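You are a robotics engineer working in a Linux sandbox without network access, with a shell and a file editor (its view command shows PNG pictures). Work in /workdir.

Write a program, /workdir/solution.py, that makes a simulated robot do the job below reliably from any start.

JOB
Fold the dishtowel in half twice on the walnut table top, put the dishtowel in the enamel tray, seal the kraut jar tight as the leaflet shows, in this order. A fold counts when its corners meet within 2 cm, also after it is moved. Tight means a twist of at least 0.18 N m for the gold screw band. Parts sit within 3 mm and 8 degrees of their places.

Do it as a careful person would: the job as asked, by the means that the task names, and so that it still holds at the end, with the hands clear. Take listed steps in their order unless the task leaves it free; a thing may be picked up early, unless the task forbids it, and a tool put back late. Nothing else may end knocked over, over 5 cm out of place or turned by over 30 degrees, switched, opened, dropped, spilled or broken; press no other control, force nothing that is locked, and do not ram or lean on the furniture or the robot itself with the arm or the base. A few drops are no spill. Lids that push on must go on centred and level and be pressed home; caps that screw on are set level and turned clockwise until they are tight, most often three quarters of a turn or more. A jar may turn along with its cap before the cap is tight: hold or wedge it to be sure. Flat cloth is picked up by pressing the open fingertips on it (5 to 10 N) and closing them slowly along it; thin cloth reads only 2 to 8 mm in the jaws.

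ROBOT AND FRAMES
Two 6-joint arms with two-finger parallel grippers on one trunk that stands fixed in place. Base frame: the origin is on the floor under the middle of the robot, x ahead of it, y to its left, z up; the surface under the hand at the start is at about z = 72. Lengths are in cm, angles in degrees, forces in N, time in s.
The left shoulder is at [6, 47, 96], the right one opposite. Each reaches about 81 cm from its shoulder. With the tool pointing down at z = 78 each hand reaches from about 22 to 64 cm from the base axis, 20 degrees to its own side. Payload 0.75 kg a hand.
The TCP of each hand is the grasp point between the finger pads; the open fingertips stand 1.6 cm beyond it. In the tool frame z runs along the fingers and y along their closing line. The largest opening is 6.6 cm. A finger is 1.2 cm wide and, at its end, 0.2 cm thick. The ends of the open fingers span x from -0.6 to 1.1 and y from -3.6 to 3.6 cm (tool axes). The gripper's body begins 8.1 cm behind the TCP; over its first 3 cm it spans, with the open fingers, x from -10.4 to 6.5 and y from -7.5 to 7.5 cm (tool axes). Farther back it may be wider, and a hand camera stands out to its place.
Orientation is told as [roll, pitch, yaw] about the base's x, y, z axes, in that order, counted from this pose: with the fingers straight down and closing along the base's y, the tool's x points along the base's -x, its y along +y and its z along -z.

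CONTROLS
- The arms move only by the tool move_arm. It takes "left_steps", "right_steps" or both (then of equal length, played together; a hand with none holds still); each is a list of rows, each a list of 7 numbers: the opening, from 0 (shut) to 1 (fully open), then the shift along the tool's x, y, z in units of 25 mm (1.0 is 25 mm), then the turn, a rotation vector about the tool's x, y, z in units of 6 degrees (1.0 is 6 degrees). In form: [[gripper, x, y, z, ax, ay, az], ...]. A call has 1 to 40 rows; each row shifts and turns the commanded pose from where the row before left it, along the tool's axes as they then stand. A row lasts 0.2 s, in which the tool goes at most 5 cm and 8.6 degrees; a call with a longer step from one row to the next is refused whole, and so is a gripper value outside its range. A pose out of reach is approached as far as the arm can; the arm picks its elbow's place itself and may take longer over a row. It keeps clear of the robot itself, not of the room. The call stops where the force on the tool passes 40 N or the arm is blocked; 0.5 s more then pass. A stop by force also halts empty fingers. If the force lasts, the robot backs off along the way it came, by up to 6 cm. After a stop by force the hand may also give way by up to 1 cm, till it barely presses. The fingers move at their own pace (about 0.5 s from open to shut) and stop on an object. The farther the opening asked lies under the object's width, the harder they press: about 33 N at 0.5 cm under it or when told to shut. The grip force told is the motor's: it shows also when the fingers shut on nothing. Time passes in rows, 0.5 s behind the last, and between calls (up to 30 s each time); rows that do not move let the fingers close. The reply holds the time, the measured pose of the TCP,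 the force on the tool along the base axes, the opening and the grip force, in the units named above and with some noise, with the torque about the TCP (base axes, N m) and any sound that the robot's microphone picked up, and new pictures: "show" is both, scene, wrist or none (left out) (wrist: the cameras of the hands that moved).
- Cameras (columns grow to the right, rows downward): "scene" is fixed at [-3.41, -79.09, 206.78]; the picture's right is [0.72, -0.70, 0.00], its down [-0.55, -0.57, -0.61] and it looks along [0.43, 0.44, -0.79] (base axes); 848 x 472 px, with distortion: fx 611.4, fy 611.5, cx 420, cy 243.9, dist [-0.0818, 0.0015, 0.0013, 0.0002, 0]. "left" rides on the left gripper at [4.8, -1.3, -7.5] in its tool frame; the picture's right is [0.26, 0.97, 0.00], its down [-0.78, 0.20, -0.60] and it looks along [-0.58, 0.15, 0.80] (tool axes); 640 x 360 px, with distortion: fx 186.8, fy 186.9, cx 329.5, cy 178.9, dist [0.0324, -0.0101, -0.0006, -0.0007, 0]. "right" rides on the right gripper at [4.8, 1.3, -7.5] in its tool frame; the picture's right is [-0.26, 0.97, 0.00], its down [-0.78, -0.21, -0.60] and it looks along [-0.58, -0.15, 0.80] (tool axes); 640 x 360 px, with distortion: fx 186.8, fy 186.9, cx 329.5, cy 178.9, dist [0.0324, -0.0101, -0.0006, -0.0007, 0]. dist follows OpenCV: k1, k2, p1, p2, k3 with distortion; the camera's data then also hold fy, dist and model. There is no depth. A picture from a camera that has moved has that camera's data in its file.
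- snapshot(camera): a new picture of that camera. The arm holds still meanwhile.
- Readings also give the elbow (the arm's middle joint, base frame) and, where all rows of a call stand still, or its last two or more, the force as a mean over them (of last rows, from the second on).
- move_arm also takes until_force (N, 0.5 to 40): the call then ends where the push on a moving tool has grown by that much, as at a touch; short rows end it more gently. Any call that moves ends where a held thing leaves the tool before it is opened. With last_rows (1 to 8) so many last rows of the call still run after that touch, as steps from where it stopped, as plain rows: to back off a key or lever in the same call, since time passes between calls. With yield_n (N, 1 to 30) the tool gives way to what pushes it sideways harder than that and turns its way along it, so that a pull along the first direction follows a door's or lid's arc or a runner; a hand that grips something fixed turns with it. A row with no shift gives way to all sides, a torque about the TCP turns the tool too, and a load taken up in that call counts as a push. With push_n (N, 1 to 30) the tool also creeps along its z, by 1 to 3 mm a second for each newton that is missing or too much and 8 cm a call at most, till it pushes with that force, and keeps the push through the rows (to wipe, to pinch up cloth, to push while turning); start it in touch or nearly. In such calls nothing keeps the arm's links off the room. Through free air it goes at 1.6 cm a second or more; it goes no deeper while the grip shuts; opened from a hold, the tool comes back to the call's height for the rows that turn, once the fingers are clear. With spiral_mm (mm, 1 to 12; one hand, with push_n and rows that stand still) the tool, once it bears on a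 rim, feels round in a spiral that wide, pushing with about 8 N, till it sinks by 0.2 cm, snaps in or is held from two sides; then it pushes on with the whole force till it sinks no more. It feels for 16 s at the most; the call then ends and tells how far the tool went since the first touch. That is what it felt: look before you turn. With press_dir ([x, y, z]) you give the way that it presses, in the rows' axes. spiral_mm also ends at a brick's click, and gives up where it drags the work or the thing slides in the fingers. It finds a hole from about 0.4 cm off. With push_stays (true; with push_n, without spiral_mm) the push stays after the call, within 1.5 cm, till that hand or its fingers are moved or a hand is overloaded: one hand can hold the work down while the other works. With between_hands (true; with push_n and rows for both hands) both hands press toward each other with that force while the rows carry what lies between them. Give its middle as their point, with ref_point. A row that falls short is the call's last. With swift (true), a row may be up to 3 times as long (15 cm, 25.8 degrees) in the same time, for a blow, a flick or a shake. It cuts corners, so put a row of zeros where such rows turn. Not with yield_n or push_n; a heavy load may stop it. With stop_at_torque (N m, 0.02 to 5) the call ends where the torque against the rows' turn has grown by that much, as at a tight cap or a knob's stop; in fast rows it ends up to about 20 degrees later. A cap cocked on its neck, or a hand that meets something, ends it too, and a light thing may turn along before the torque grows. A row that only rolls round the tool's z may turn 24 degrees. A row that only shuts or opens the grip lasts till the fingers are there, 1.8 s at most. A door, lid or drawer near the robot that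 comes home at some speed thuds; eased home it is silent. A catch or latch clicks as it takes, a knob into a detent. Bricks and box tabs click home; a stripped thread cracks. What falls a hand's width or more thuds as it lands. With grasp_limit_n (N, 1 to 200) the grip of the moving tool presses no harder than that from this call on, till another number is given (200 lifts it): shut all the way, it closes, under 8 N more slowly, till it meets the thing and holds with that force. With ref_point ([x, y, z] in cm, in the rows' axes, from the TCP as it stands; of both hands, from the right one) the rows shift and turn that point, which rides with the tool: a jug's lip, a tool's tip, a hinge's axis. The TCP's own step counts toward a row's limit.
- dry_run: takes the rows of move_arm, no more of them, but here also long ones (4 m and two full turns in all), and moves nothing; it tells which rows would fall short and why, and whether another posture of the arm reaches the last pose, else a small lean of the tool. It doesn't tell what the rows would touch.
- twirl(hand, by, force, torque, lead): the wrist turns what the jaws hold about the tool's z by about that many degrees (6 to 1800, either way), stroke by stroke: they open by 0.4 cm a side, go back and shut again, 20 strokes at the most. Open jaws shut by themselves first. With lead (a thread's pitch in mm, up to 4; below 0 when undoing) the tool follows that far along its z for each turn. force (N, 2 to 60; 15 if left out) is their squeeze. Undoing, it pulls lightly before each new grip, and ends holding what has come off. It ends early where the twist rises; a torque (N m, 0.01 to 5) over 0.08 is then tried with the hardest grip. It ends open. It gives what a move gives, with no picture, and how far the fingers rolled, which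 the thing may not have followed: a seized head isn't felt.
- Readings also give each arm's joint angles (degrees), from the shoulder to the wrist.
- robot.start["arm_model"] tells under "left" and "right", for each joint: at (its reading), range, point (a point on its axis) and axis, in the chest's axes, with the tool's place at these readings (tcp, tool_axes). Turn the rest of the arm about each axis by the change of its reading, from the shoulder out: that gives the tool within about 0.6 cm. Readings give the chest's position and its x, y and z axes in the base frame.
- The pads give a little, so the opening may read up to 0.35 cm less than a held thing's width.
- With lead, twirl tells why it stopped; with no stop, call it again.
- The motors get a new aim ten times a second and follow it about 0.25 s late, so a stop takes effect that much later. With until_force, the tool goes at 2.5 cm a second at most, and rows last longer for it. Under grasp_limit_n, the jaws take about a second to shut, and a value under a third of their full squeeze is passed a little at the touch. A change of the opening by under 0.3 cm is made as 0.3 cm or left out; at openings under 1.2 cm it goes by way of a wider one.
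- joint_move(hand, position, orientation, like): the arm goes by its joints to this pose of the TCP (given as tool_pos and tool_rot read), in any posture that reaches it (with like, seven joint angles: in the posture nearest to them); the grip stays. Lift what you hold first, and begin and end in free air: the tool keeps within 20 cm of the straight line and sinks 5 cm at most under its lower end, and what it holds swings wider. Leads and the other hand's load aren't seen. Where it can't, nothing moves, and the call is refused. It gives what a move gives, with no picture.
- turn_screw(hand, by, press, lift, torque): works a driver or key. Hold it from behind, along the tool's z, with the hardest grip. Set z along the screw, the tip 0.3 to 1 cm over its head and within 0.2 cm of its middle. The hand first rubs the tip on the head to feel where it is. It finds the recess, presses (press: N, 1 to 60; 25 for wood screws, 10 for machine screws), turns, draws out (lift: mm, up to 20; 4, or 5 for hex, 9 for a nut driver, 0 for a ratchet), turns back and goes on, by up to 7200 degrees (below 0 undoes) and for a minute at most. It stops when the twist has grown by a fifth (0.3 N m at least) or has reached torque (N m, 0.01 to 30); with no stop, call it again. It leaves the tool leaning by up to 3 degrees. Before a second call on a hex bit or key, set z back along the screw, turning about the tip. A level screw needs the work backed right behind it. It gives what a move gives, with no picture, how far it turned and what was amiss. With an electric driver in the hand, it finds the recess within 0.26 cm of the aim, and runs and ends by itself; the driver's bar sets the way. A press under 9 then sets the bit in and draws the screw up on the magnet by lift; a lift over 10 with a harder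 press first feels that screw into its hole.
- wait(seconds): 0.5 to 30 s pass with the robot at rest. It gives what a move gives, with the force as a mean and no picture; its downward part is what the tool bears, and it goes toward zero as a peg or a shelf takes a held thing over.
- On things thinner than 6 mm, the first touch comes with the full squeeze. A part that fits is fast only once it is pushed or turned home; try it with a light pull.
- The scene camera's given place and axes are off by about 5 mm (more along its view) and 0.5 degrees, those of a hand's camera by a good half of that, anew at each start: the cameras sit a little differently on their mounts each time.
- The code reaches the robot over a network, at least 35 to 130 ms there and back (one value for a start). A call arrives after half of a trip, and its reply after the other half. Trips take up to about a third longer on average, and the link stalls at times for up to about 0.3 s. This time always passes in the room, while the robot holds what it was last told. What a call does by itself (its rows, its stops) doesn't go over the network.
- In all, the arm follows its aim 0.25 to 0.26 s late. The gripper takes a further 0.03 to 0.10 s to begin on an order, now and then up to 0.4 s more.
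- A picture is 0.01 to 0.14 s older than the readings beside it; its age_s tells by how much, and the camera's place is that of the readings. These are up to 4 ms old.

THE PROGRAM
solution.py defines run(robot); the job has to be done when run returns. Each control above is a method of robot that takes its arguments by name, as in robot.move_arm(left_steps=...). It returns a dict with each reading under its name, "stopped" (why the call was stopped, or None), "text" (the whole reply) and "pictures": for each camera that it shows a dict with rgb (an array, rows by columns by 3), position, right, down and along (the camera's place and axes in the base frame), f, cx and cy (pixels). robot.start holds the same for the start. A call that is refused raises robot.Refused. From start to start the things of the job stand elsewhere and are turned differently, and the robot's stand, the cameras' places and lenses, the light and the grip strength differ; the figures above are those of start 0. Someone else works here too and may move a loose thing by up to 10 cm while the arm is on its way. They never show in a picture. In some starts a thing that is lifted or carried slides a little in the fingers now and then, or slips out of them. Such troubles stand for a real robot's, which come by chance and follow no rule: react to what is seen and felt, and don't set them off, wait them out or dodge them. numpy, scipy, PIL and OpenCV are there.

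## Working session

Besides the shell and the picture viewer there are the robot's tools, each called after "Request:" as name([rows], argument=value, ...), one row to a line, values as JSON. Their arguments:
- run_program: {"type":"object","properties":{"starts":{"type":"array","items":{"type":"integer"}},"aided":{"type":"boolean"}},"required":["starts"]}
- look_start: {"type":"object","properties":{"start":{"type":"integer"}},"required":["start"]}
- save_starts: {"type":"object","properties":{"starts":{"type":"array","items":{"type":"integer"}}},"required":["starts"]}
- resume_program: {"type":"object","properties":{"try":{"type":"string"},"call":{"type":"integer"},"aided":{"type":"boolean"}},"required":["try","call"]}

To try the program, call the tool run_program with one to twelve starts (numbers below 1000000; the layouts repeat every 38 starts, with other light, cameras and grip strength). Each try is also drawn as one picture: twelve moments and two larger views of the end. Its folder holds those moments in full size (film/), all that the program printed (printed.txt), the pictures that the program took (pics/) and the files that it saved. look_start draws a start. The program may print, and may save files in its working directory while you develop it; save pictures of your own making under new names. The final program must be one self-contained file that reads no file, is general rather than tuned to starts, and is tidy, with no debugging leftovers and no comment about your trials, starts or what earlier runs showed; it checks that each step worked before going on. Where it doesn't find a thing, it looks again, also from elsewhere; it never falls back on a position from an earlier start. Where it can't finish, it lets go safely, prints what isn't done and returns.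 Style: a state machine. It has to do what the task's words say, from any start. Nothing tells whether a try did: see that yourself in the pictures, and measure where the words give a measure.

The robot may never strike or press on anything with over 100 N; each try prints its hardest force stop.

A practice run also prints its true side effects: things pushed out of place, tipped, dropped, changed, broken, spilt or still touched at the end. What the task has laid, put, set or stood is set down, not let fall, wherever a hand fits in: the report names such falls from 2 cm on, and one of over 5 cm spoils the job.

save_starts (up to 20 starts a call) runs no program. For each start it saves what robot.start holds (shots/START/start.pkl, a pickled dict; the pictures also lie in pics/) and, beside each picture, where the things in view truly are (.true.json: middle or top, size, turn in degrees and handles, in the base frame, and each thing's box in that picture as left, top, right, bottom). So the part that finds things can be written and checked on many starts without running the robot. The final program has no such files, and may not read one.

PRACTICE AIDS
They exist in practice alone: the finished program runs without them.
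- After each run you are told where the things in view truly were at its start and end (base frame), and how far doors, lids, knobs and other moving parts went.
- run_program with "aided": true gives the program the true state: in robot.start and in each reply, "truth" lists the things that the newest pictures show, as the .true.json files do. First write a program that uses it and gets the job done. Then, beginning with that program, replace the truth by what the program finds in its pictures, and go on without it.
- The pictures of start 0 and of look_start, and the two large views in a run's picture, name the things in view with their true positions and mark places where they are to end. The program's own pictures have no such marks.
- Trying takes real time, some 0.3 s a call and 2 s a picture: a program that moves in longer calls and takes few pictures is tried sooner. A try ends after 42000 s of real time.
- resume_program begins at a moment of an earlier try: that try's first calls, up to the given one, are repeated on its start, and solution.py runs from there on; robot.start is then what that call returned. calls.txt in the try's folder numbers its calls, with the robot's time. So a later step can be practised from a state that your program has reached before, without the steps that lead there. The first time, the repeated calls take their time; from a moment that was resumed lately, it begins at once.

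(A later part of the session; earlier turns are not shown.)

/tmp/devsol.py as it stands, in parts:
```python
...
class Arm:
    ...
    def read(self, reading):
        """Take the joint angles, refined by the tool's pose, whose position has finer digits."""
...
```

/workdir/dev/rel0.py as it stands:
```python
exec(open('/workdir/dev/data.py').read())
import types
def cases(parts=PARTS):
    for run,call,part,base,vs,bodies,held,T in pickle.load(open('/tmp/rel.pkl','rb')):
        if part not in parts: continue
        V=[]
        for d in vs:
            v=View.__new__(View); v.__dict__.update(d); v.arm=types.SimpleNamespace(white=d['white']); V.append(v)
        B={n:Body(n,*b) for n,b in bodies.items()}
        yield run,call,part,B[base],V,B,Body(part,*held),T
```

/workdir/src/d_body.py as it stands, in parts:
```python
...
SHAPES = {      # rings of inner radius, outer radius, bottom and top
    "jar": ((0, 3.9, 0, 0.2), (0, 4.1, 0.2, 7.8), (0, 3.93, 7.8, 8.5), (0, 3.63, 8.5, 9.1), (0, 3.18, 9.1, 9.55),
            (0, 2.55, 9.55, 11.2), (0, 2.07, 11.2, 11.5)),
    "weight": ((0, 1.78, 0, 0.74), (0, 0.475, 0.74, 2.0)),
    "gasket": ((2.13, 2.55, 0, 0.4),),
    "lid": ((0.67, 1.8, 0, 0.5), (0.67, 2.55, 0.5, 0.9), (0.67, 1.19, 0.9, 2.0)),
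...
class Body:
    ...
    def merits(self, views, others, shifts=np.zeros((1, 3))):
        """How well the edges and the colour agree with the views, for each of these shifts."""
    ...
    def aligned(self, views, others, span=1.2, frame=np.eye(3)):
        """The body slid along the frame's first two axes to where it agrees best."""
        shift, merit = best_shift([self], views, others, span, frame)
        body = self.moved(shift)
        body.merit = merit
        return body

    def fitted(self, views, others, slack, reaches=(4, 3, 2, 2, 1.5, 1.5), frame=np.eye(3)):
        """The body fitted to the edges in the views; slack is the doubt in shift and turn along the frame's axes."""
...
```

View /workdir/v/a.png

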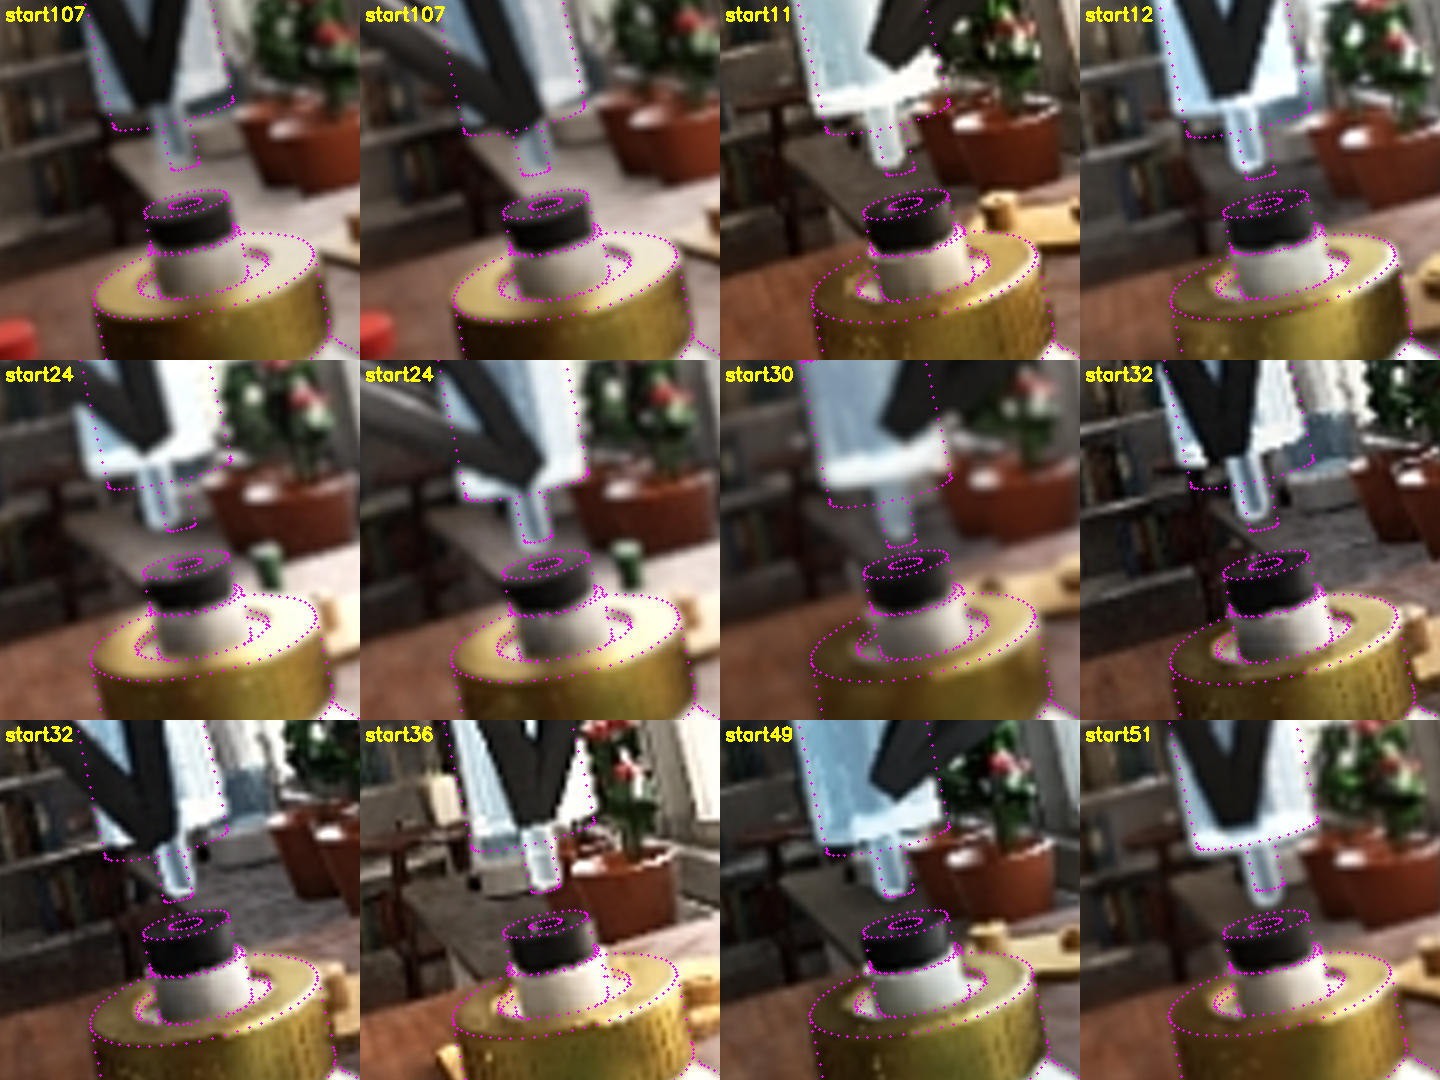

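```bash
cd /workdir; cat > /tmp/a.py <<'E'
exec(open('/workdir/dev/rel0.py').read())
import collections,sys
np.set_printoptions(precision=2,suppress=True,linewidth=200)
SHAPES['chamber']=((0, 0.37, 0, 1.55), (0, 1.6, 1.55, 1.75), (1.34, 1.6, 1.75, 5.1), (0, 0.41, 1.75, 4.5)) if len(sys.argv)>1 else SHAPES['chamber']
R=collections.defaultdict(list)
for run,call,part,base,(above,side),B,held,T in cases():
    t=T[part]
    if t['tilt']>6: continue
    others=list(B.values()); ref=T[base.name] if base.name!='chamber' else T['chamber']
    true=np.subtract(t['centre'],ref['centre'])
    def err(b): return true-(b.middle-base.middle)
    f0=held.fitted([above,side],others,(.1,.1,.1,.5,1.5,.5),(3,2,2,1.5,1.5),above.tool[1])
    f1=f0.aligned([side],others,.55,side.axes)
    f2=f1.fitted([side],others,(.15,.15,.001,.01,.01,.01),(1.5,1.5,1),side.axes)
    b2=base.fitted([side],others+[held],(.1,.1,.001,.01,.01,.01),(1.5,1.5,1),side.axes)
    R[part].append((run,err(f0),err(f1),err(f2),err(f2)+(b2.middle-base.middle),f1.merit,f0.merits([side],others)[0]))
for p,v in R.items():
    print(p,len(v))
    for k in (1,2,3,4): E=np.array([x[k] for x in v]); print('   ',k,E.mean(0),E.std(0),'max',np.abs(E).max(0))
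    if p in('bung','chamber','bell'):
        for x in v: print('        ',x[0],x[1],x[3],round(x[5],2),round(x[6],2))
E
OMP_NUM_THREADS=1 python3 /tmp/a.py 1
```

```text
weight 28
    1 [-0.16 -0.03  0.1 ] [0.07 0.05 0.12] max [0.29 0.18 0.48]
    2 [-0.07 -0.05  0.07] [0.18 0.07 0.22] max [0.69 0.28 0.73]
    3 [-0.08 -0.05  0.07] [0.17 0.06 0.23] max [0.71 0.28 0.77]
    4 [-0.07 -0.05  0.07] [0.17 0.07 0.23] max [0.76 0.28 0.77]
gasket 19
    1 [-0.08 -0.05  0.1 ] [0.06 0.06 0.05] max [0.15 0.17 0.2 ]
    2 [ 0.04 -0.08 -0.  ] [0.1  0.06 0.1 ] max [0.31 0.2  0.25]
    3 [ 0.01 -0.07 -0.01] [0.09 0.07 0.09] max [0.31 0.18 0.29]
    4 [ 0.01 -0.07 -0.01] [0.09 0.07 0.09] max [0.31 0.19 0.31]
lid 19
    1 [-0.06 -0.05  0.07] [0.08 0.06 0.09] max [0.25 0.15 0.29]
    2 [-0.08 -0.04  0.07] [0.1  0.06 0.07] max [0.26 0.14 0.24]
    3 [-0.07 -0.05  0.08] [0.09 0.06 0.07] max [0.24 0.15 0.25]
    4 [-0.06 -0.05  0.04] [0.08 0.06 0.07] max [0.24 0.16 0.21]
band 20
    1 [ 0.03 -0.08 -0.01] [0.07 0.1  0.11] max [0.17 0.3  0.27]
    2 [-0.09 -0.05  0.09] [0.14 0.11 0.16] max [0.42 0.29 0.47]
    3 [-0.08 -0.05  0.07] [0.13 0.11 0.17] max [0.45 0.28 0.5 ]
    4 [-0.07 -0.06  0.08] [0.13 0.11 0.17] max [0.46 0.29 0.52]
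bung 20
    1 [-0.04  0.02  0.08] [0.05 0.06 0.16] max [0.17 0.12 0.61]
    2 [ 0.05  0.   -0.04] [0.12 0.06 0.09] max [0.42 0.11 0.24]
    3 [ 0.05  0.   -0.05] [0.13 0.06 0.08] max [0.43 0.13 0.2 ]
    4 [ 0.07 -0.   -0.04] [0.13 0.06 0.08] max [0.45 0.12 0.19]
         051_start107 [ 0.07 -0.01 -0.07] [ 0.05 -0.   -0.2 ] 0.45 0.42
         051_start11 [-0.03 -0.05 -0.07] [-0.03 -0.05 -0.06] 0.45 0.44
         051_start12 [-0.11 -0.03  0.2 ] [-0.06 -0.03 -0.07] 0.44 0.34
         051_start24 [-0.09  0.11  0.25] [-0.03  0.1  -0.04] 0.45 0.29
         051_start30 [-0.02  0.08  0.06] [ 0.13  0.05 -0.07] 0.43 0.33
         051_start32 [ 0.    0.02 -0.01] [ 0.18 -0.01 -0.1 ] 0.45 0.33
         051_start36 [-0.04  0.04  0.11] [-0.19  0.09 -0.07] 0.42 0.35
         051_start49 [-0.01 -0.    0.04] [ 0.01 -0.    0.07] 0.46 0.45
         051_start51 [-0.05 -0.09 -0.05] [-0.02 -0.1  -0.04] 0.47 0.46
         051_start69 [-0.04  0.09 -0.03] [0.06 0.06 0.11] 0.44 0.41
         051_start70 [-0.06 -0.01  0.01] [-0.05 -0.01 -0.09] 0.48 0.46
         051_start71 [0.04 0.07 0.02] [ 0.43 -0.02 -0.13] 0.39 0.37
         051_start71 [-0.12  0.12  0.17] [-0.13  0.13  0.07] 0.44 0.41
         036_start15 [ 0.02  0.05 -0.01] [ 0.13  0.03 -0.19] 0.42 0.34
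         036_start17 [-0.04 -0.05  0.11] [-0.07 -0.03  0.03] 0.44 0.38
         036_start21 [-0.01  0.02 -0.01] [ 0.15 -0.02 -0.06] 0.46 0.39
         036_start26 [ 0.02 -0.02  0.02] [ 0.1  -0.04  0.01] 0.46 0.44
         036_start29 [-0.04 -0.08  0.02] [ 0.1  -0.11 -0.09] 0.36 0.35
         036_start33 [-0.17  0.08  0.27] [-0.03  0.06  0.01] 0.47 0.32
         036_start39 [-0.07 -0.03  0.61] [ 0.2  -0.06 -0.03] 0.38 0.24
chamber 23
    1 [-0.08 -0.05  0.14] [0.13 0.08 0.17] max [0.33 0.25 0.44]
    2 [ 0.04 -0.07 -0.02] [0.09 0.09 0.08] max [0.2  0.3  0.17]
    3 [ 0.03 -0.07 -0.03] [0.08 0.09 0.08] max [0.22 0.3  0.19]
    4 [ 0.03 -0.07 -0.02] [0.08 0.09 0.08] max [0.22 0.3  0.18]
         051_start107 [-0.15 -0.01  0.25] [ 0.04 -0.04 -0.08] 0.31 0.13
         051_start107 [0.04 0.12 0.08] [-0.01  0.13  0.01] 0.34 0.29
         051_start11 [-0.26 -0.19  0.27] [-0.04 -0.22  0.09] 0.62 0.43
         051_start12 [-0.13 -0.01  0.17] [-0.04 -0.02 -0.1 ] 0.5 0.3
         051_start24 [-0.33 -0.04  0.16] [ 0.01 -0.12 -0.05] 0.32 0.13
         051_start24 [-0.07  0.01 -0.07] [ 0.05 -0.03  0.07] 0.33 0.27
         051_start30 [0.03 0.03 0.44] [0.11 0.02 0.06] 0.63 0.23
         051_start32 [-0.15 -0.09  0.41] [ 0.08 -0.11 -0.06] 0.35 0.2
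         051_start32 [ 0.02 -0.14  0.15] [ 0.01 -0.13 -0.05] 0.41 0.28
         051_start36 [-0.05 -0.02  0.09] [-0.22  0.02  0.01] 0.47 0.37
         051_start49 [-0.03 -0.12  0.17] [ 0.15 -0.16  0.16] 0.61 0.52
         051_start51 [-0.13 -0.1  -0.16] [ 0.04 -0.14  0.08] 0.41 0.33
         051_start69 [-0.19 -0.12  0.28] [ 0.08 -0.16 -0.09] 0.3 0.12
         051_start71 [-0.24  0.01  0.17] [ 0.08 -0.06 -0.08] 0.41 0.18
         051_start71 [ 0.12 -0.07 -0.1 ] [ 0.06 -0.05 -0.16] 0.27 0.27
         036_start15 [-0.01 -0.1   0.33] [-0.05 -0.08  0.  ] 0.64 0.33
         036_start15 [-0.21 -0.25 -0.2 ] [ 0.   -0.3  -0.19] 0.73 0.68
         036_start17 [0.05 0.05 0.09] [0.04 0.06 0.05] 0.6 0.59
         036_start21 [-0.01 -0.03  0.1 ] [ 0.02 -0.02 -0.06] 0.37 0.33
         036_start26 [ 0.03 -0.06  0.13] [-0.03 -0.05 -0.01] 0.41 0.35
         036_start29 [-0.14 -0.02  0.14] [-0.08 -0.03 -0.05] 0.4 0.29
         036_start33 [-0.15 -0.02  0.29] [ 0.12 -0.07 -0.06] 0.33 0.21
         036_start39 [ 0.19  0.03 -0.06] [ 0.2   0.04 -0.14] 0.75 0.74
bell 19
    1 [-0.12 -0.01  0.38] [0.14 0.04 0.19] max [0.43 0.09 0.79]
    2 [ 0.09 -0.07  0.74] [0.23 0.08 0.28] max [0.49 0.2  1.25]
    3 [ 0.1  -0.08  0.76] [0.22 0.08 0.28] max [0.47 0.2  1.25]
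    4 [ 0.1  -0.08  0.74] [0.23 0.08 0.28] max [0.47 0.2  1.24]
         051_start107 [-0.07 -0.06  0.26] [-0.47  0.01  0.96] 0.45 0.33
         051_start11 [-0.43 -0.05  0.52] [ 0.18 -0.19  0.91] 0.5 0.2
         051_start12 [0.01 0.03 0.21] [-0.03  0.01  0.85] 0.37 0.29
         051_start24 [ 0.03 -0.02  0.22] [ 0.28 -0.09  0.7 ] 0.44 0.21
         051_start30 [-0.04 -0.07  0.44] [ 0.17 -0.12  0.54] 0.48 0.36
         051_start30 [-0.06 -0.09  0.42] [ 0.44 -0.2   0.2 ] 0.52 0.35
         051_start32 [-0.07 -0.    0.4 ] [ 0.06 -0.02  0.24] 0.42 0.36
         051_start36 [-0.06 -0.    0.19] [ 0.33 -0.13  0.67] 0.38 0.31
         051_start49 [-0.14  0.05  0.23] [ 0.32 -0.04  0.67] 0.41 0.22
         051_start51 [0.01 0.01 0.29] [-0.12  0.03  0.91] 0.4 0.31
         051_start69 [-0.04 -0.02  0.32] [ 0.36 -0.12  0.71] 0.56 0.21
         051_start71 [-0.08  0.01  0.31] [ 0.23 -0.09  0.86] 0.36 0.28
         036_start15 [-0.08 -0.07  0.26] [-0.03 -0.08  0.29] 0.38 0.38
         036_start17 [-0.34 -0.02  0.79] [ 0.15 -0.17  1.25] 0.56 0.13
         036_start21 [-0.01  0.06  0.15] [-0.18  0.06  0.77] 0.49 0.34
         036_start26 [-0.04  0.02  0.18] [-0.11  0.01  0.79] 0.38 0.38
         036_start29 [-0.42 -0.05  0.67] [ 0.03 -0.17  0.94] 0.52 0.22
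         036_start33 [-0.26  0.03  0.69] [ 0.31 -0.12  1.17] 0.58 0.1
         036_start39 [-0.26  0.02  0.66] [ 0.04 -0.06  0.96] 0.51 0.3
cap 17
    1 [-0.06 -0.02  0.25] [0.06 0.05 0.11] max [0.16 0.13 0.41]
    2 [ 0.06 -0.05  0.22] [0.22 0.08 0.23] max [0.52 0.21 0.74]
    3 [ 0.06 -0.05  0.23] [0.24 0.08 0.22] max [0.59 0.21 0.72]
    4 [ 0.05 -0.05  0.22] [0.25 0.08 0.22] max [0.59 0.21 0.73]
```

```bash
cd /workdir && ls && ls src dev && wc -l src/*.py && cat src/g_seal.py
```

```text
bak_036
bak_045
bak_046
dev
mk.sh
mkfinal.sh
ov.py
ov.txt
ov2.py
pics
runs
shots
solution.py
src
start0
v
dev:
a3.py
acc.py
both.sh
cal
calls.py
cl.py
cl2.py
cl3.py
cl4.py
cl5.py
cl6.py
cl7.py
cm.py
col.py
cr.py
cw.py
data.py
dbg.py
dbg2.py
dist.py
e1.py
e2.py
e3.py
e4.py
e5.py
e6.py
ed.py
fa.py
fing.py
fl.py
fm.py
fm2.py
fr.py
fr2.py
fr3.py
geo.py
harness.py
hg.py
ins.py
ins2.py
j1.py
j2.py
k2.py
kin.py
kv.py
lay.py
lg.sh
loc0.py
m1.py
mock.py
mockc.py
mockd.py
mockj.py
mockt.py
mont.py
old_h_towel_032.py
old_h_towel_034.py
ortho.py
ortho2.py
ovl.py
p1.py
p2.py
p3.py
p4.py
p5.py
pa.py
pb.py
pc.py
pk.py
pl.py
pv.py
r1.py
raw.py
recal.py
reg.py
rel.py
rel0.py
ring.py
roll.py
rs.py
sc.py
sfm.py
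sl.py
slides.py
sm.sh
sol_036.py
sol_046.py
src.py
st
t.py
t1.py
t49.py
tcal.py
tcal2.py
tf.py
tf2.py
tf3.py
tl.py
vis0.py
x1.py
x10.py
x11.py
x12.py
x13.py
x2.py
x3.py
x4.py
x5.py
x6.py
x7.py
x8.py
x9.py
xlib.py
y1.py
z1.py
z2.py
z3.py
z4.py
z5.py

src:
a_base.py
b_view.py
c_rig.py
d_body.py
e_scene.py
f_hand.py
g_seal.py
h_towel.py
i_job.py
   314 src/a_base.py
   268 src/b_view.py
   111 src/c_rig.py
   213 src/d_body.py
   160 src/e_scene.py
   309 src/f_hand.py
   318 src/g_seal.py
   574 src/h_towel.py
   264 src/i_job.py
  2531 total


# ---------------------------------------------------------------- sealing the jar

SEATS = {       # what a part goes on, the height over that one's foot where it enters, how far it is led in, where it ends
    "weight": ("jar", 11.5, 2.3, 9.2), "gasket": ("jar", 11.5, 0, 11.2), "lid": ("jar", 11.5, 0, 11.15),
    "band": ("lid", 0.9, 1.2, -0.75), "bung": ("lid", 2.0, 0.6, 1.0), "chamber": ("bung", 1.9, 1.5, 0.35),
    "bell": ("chamber", 5.1, 2.1, 2.3), "cap": ("chamber", 5.1, 0.6, 4.3),
}
SHOWN = {"gasket": 0.6, "lid": 0.42, "band": 0.5, "bung": 0.45}     # merit from which a part counts as seen on the jar
TIGHT = 0.22        # N m, with a margin over what the leaflet asks for


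class Sealer:
    """Fits the parts to the jar with the left hand, while the right hand's camera watches from the side."""

    def __init__(self, handler):
        self.handler, self.rig, self.scene, self.arm = handler, handler.rig, handler.scene, handler.arm
        self.stack = ["jar"]                # the jar and what is fitted to it
        self.side_shift = np.zeros(3)       # by how much the two arms disagree at the jar
        self.axes = None                    # of the tool that holds the part over the jar
        self.turned, self.twists = 0, []    # how far the band was turned, and the twists that it took

    @property
    def part(self):
        return PARTS[len(self.stack) - 1]

    @property
    def entry(self):
        """The height at which the held part enters, or more if the fingertips reach down past it."""
        load = self.handler.load
        return SEATS[self.part][1] + max(np.max((load.foot - FINGER_SECTIONS[0]) @ load.axis) - 0.2, 0)

    def landmarks(self):
        return [self.scene.bodies[name] for name in self.stack if name not in ("weight", "bell")]

    def occluders(self):
        return self.scene.others() + ([self.handler.held()] if self.handler.load else [])

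    def shift_stack(self, shift):
        for name in {*self.stack, *PARTS[len(self.stack) - 1:][:1]} & set(self.scene.bodies):
            if name in self.stack or self.scene.bodies[name].foot[2] > TABLE + 8:
                self.scene.bodies[name] = self.scene.bodies[name].moved(shift)

    def target(self, height):
        return Body(self.part, self.scene.bodies[SEATS[self.part][0]].at(height))

    def height(self):
        return self.handler.held().foot[2] - self.target(0).foot[2]

    def holding(self, height):
        return bringing(self.handler.load, self.target(height), self.arm.goal[1])

    def upright(self, point, spin):
        """The pose of a vertical tool with its fingertips at a point."""
        return point + UP * FINGER, tool_axes(bearing(point - self.arm.shoulder) + spin)

    def take_post(self, distance):
        right, spot = self.rig.right, self.scene.bodies["jar"].at(13)
        pose = self.handler.viewpoint(right, spot, distance, 76, bearing(spot - right.shoulder) + 25)
        if norm(pose[0] - right.goal[0]) > 2:
            self.handler.travel(right, pose, JAWS)

    def look_down(self):
        """Two views from opposite sides, in which the camera's own errors cancel."""
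        jar, load = self.scene.bodies["jar"], self.handler.load
        top = max(body.at(body.height)[2] for body in self.scene.others() if norm((body.foot - jar.foot)[:2]) < 3)
        pose = self.upright(at_height(jar.foot, top + 3.4 + (load.foot[2] - FINGER if load else 0)), 60)
        views = [self.handler.travel(self.arm, pose, None if load else JAWS, look=True)]
        self.rig.roll(self.arm, 180)
        views.append(self.rig.look(self.arm))
        self.rig.roll(self.arm, -180)
        for view in views * bool(load):
            view.mask(load.carried(view.tool).hull())
        return views

    def locate(self):
        """Find out exactly where the jar and what is on it stand. Returns the views."""
        for _ in range(3):
            before, views = self.scene.bodies["jar"], self.look_down()
            for span in (3.2, 0.6, 0.15):
                self.shift_stack(best_shift(self.landmarks(), views, self.scene.others(), span)[0])
            jar = self.scene.bodies["jar"]
            merit = jar.merits(views, self.scene.others())[0]
            log('locate', jar.foot - before.foot, round(merit, 2), describe(jar)) #DEV
            if merit < 0.35:
                try:
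                    before = self.handler.inspect("jar")
                finally:
                    found, self.scene.bodies["jar"] = self.scene.bodies.get("jar", jar), jar
                    self.shift_stack(at_height(found.foot - jar.foot, 0))
            elif norm(jar.foot - before.foot) < 1.0:
                for body in self.landmarks()[-2:]:
                    lean = 3 if body.name == "chamber" else 0.1
                    self.scene.bodies[body.name] = body.fitted(views, self.scene.others(), (0.2, 0.2, 0.03, lean, lean, 0.1), (2, 2, 1.5))
                return views
        raise Trouble("the jar does not keep its place")

    def side_view(self):
        """The right hand's view, made to agree with the left hand on where the jar is."""
        self.take_post(25)
        side = self.rig.look(self.rig.right)
        side.eye = side.eye + self.side_shift
        side.mask_finger(self.arm.pose, self.arm.width, np.sign((side.eye - self.arm.pose[0]) @ self.arm.pose[1][:, 1]))
        for span in (0.6, 0.12):
            shift, merit = best_shift(self.landmarks(), [side], self.occluders(), span, side.axes)
            side.eye, self.side_shift = side.eye - shift, self.side_shift - shift
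        log('side', self.side_shift, round(merit, 2)) #DEV
        return side

    def fetch(self):
        handler, name = self.handler, self.part
        self.take_post(36)
        for _ in range(3):
            body = self.scene.bodies.get(name)
            on_jar = body and body.foot[2] > TABLE + 8
            body = body if on_jar else handler.inspect(name)
            log('inspected', describe(body)) #DEV
            limit = {"weight": 0, "band": 0, "gasket": 40, "chamber": 60}.get(name, 60 if body.lean > 30 else 20)
            heading = bearing(self.target(0).foot - self.arm.shoulder) + (155 if name == "band" else 40)
            for load, pose in handler.grasps(body, limit, self.stack if on_jar else ()):
                if over := handler.best_pose(load, self.target(SEATS[name][1]), heading, self.stack):
                    self.axes = over[1]
                    handler.pick(load, pose)
                    handler.lift()
                    return self.bring()
            handler.relay(body, self.scene.bodies["jar"].foot)
        raise Trouble(f"the {name} cannot be taken as it lies")

    def bring(self):
        self.handler.travel(self.arm, bringing(self.handler.load, self.target(self.entry + 1.6), self.axes))

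    def back_off(self):
        lift = np.clip(self.entry + 1.6 - self.height(), 0.5, 4)
        self.rig.move({self.arm: [raised(self.arm.pose, lift)]}, speed=4, free=False)

    def line_up(self, afresh):
        """Hold the part just over its place, having made sure that the jar is still there."""
        rig, arm, handler = self.rig, self.arm, self.handler
        for _ in range(2):
            if afresh:
                self.locate()
                self.bring()
            self.take_post(25)
            above = rig.move_and_look({arm: [self.holding(self.entry + 0.8)]}, speed=4)[0]
            shift, merit = best_shift(self.landmarks(), [above], self.occluders(), 1.2)
            before, side = self.side_shift, self.side_view()
            log('still there', shift, round(merit, 2), self.side_shift - before) #DEV
            keep(self, [above, side], self.scene.bodies[SEATS[self.part][0]]) #DEV
            if afresh or (norm(shift) < 0.45 and merit > 0.15 and norm(self.side_shift - before) < 0.3):
                break
            afresh = True
        handler.measure_load([above, side])
        rig.move({arm: [self.holding(self.entry + 0.25)]}, speed=3, still=1)
        rig.settle([arm], 0.05, 4)

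    def sinks(self, push):
        """Lower the part, which has found its way in, to its place. Returns whether it has got there."""
        depth = SEATS[self.part][2]
        pose = at_height(self.arm.pose[0], self.holding(self.entry - depth)[0][2]), self.arm.goal[1]
        self.rig.move({self.arm: [pose, (*pose, None, -UP * push)]}, speed=2, free=False, still=2)
        st(self, 'sunk') #DEV
        return self.height() < self.entry - depth / 2

    def stir(self):
        """Lower the part onto its place and stir it about. Returns whether it has sunk in."""
        rig, arm, depth = self.rig, self.arm, SEATS[self.part][2]
        st(self, 'over') #DEV
        pose = self.holding(self.entry - min(depth, 0.25))
        rig.move({arm: [pose, (*pose, None, -UP * 1.5 * bool(depth))]}, speed=2, free=False, still=2)
        st(self, 'down') #DEV
        for k, radius in enumerate(np.linspace(0.25, 0.7, 7)):
            if not depth or (self.height() < self.entry - 0.2 and self.sinks(1.5 if self.part in ("weight", "bell") else 3)):
                return True
            foot = self.handler.held().foot
            rig.play({arm: arm.stirring_rows(foot, 0.7 * at_height(self.target(0).foot - foot, 0), radius, 137 * k)})
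            st(self, f'stir {radius:.2f}') #DEV
        return False

    def peck(self):
        """Try the chamber's stem at the likeliest spots in turn, since stirring would tip it in the fingers."""
        rig, arm, entry = self.rig, self.arm, self.entry
        spots = grid((-0.6, -0.6), (0.61, 0.61), 0.04, 0).reshape(-1, 3)
        chance, spot = np.exp(-0.5 * (norm(spots) / 0.22) ** 2), np.zeros(3)

        def over(height):
            position, axes = self.holding(entry + height)
            return position + spot, axes

        for _ in range(14):
            st(self, 'over') #DEV
            rig.move({arm: [over(-0.65)]}, speed=2, free=False, still=2)
            st(self, 'down') #DEV
            if self.height() < entry - 0.4 and self.sinks(3):
                self.handler.measure_load([rig.look(arm), self.side_view()])
                held = self.handler.held()
                return held.lean < 12 and norm((held.foot - self.target(0).foot)[:2]) < 0.6 and self.height() < entry - 0.5
            missed = at_height(self.handler.held().foot - self.target(0).foot, 0)
            chance *= 1 - 0.9 * np.exp(-(norm(spots - missed) / 0.16) ** 4)
            chance *= 1 - 0.3 * (norm(spots - spot) < 0.1)
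            rig.move({arm: [over(0.8)]}, speed=4, free=False)
            spot = spots[chance.argmax()]
            rig.move({arm: [over(0.8), over(0.25)]}, speed=3, still=1)
            rig.settle([arm], 0.05, 3)
        return False

    def insert(self):
        if not (self.peck() if self.part == "chamber" else self.stir()):
            raise Trouble(f"the {self.part} does not go in")

    def let_go(self):
        """Release the part, which is then taken to lie in its place."""
        off = at_height(self.handler.held().foot - self.target(0).foot, 0)
        self.rig.move({self.arm: [(self.arm.pose[0], self.arm.goal[1])]}, speed=2, free=False, still=1)
        self.handler.release(0.6 if self.part == "weight" else 1.2)
        if self.part == "band":
            self.shift_stack(off)
        self.scene.bodies[self.part] = self.target(SEATS[self.part][3])
        log('let go', true_offset(self.part)) #DEV

    def tips(self):
        """How high the fingertips are over the jar's foot."""
        return self.arm.pose[0][2] - FINGER - self.scene.bodies["jar"].foot[2]

    def twist(self, degrees):
        """Turn the band while pressing the jar to the table, and note the twist that this takes."""
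        rig, arm, push = self.rig, self.arm, np.interp(self.turned, (600, 780), (6, 11))
        rig.move({arm: [(arm.pose[0] - 0.2 * UP, arm.goal[1], None, -UP * push)]}, speed=2, free=False, still=1, may_stop=True)
        before = arm.q[5]
        rig.roll(arm, degrees, 15, stop_at_torque=TIGHT + 0.15)
        self.turned += abs(arm.q[5] - before)
        on_band = self.tips() > 9.85 and arm.width > 5
        self.twists.append(on_band * (TIGHT + 0.15 if "torque" in str(rig.stopped) else arm.torque[2]))
        log('twist', round(self.turned), round(push), round(arm.q[5]), round(self.tips(), 2), arm.width, arm.torque[2], self.twists[-1], arm.force[2], TAP.T['gold screw band']['yaw'], TAP.T['kraut jar']['yaw'], true_offset('band')) #DEV

    def tight(self):
        """Whether the last two twists were well beyond those of the band running free."""
        if self.turned < 480 or len(self.twists) < 7:
            return False
        beyond = np.subtract(self.twists[-2:], np.clip(np.median(self.twists[:5]), 0.04, 0.12))
        return beyond.min() > 0.7 * TIGHT and beyond.mean() > TIGHT

    def screw(self):
        """One stroke of screwing the band on. Returns whether it is tight."""
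        rig, arm, handler = self.rig, self.arm, self.handler
        if len(self.twists) > 30:
            raise Trouble("the band does not get tight")
        if not handler.load:
            self.scene.bodies["band"] = band = self.scene.bodies["band"].moved(UP * max(0.6 - self.turned / 850, 0))
            rig.roll(arm, min(arm.q[5] - 155, -1))
            handler.pick(nominal_load("band", 0), self.upright(band.at(GRIPS["band"][1]), 155))
            self.shift_stack(at_height(handler.held().foot - self.target(0).foot, 0))
        for _ in range(6):
            self.twist(np.clip(arm.q[5] + 160, 5, 60))
            if self.tight() or arm.q[5] < -135 or self.tips() < 10.5:
                break
        self.let_go()
        return self.tight()

    def centre(self):
        """Squeeze the part together with the neck, which is just as wide, so that it drops into place."""
        rig, arm, jar = self.rig, self.arm, self.scene.bodies["jar"]
        rig.move({arm: [(*self.upright(jar.at(14.5), 60), JAWS)]}, still=1)
        for spin in (60, 0, -60):
            rig.move({arm: [self.upright(jar.at(10.4), spin)]}, speed=10, still=1)
            rig.grip([arm], 0, 0, grasp_limit_n=14)
            rig.grip([arm], JAWS)
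        rig.move({arm: [raised(arm.goal, 4)]}, speed=10)
        log('centred', true_offset(self.part)) #DEV

    def press_home(self, body, push):
        """Push a part in with the fingertips on its top, or on the tube inside the chamber."""
        rig, arm = self.rig, self.arm
        height, opening = (4.5, 0.0) if body.name == "chamber" else (body.height, 1.1)
        pose = self.upright(body.at(height), 60)
        home = at_height(pose[0], self.target(SEATS[body.name][3]).at(height + FINGER - 0.3)[2]), pose[1]
        rig.move({arm: [(*raised(pose, 3), opening), raised(pose, 1.2)]}, speed=8, still=1)
        rig.settle([arm], 0.08, 3)
        rig.move({arm: [pose, (*home, None, -UP * push)]}, speed=3, free=False, still=3, may_stop=True)
        log('push', push, arm.pose[0] - home[0], arm.force, true_offset(self.part)) #DEV
        rig.move({arm: [(arm.pose[0], pose[1]), raised(pose, 3)]}, speed=6, free=False, may_stop=True)

    def examine(self):
        """The part as it is seen to lie on the jar, and how far that is from its place."""
        views, others = self.locate(), []
        if self.part != "weight":
            views, others = views + [self.side_view()], self.scene.others()
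        keep(self, views[-2:], self.scene.bodies[SEATS[self.part][0]]) #DEV
        place = self.target(SEATS[self.part][3])
        body = place.aligned(views[:2], others, 1.0).aligned(views, others, 0.6, np.eye(3)[:, [2, 0, 1]])
        body = body.fitted(views, others, (0.2, 0.2, 0.2, 3, 3, 3))
        log('examined', body.middle - place.middle, describe(body), true_offset(self.part)) #DEV
        return body, body.middle - place.middle

    def finish(self):
        """Check that the part is in its place, and help it there if it is not."""
        name, bodies, snaps = self.part, self.scene.bodies, self.rig.snaps
        least = SHOWN.get(name, 0.3) * (1 if name in bodies else 0.75)
        bodies.setdefault(name, self.target(SEATS[name][3]))
        for attempt, push in enumerate((22, 28, 30, None)):
            body, off = self.examine()
            if body.merit < least:
                del bodies[name]
                raise Trouble(f"the {name} is not on the jar")
            placed = norm(off[:2]) < (0.4 if name == "bell" else 0.25) and abs(off[2]) < 0.35 and body.lean < 7
            pressed = {"bung": attempt > 0, "cap": self.rig.snaps > snaps or attempt > 2}.get(name, True)
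            if name == "weight" or (placed and pressed):
                if name != "weight":
                    bodies[name] = body if name == "chamber" else Body(name, body.foot - UP * off[2])
                return self.stack.append(name)
            bodies[name] = body
            if push and name in ("gasket", "lid"):
                self.centre()
            elif push and name in ("bung", "chamber", "cap") and norm(off[:2]) < 0.6 and body.lean < 25:
                self.press_home(body, push)
            else:
                break
        raise Trouble(f"the {name} does not sit right")
```

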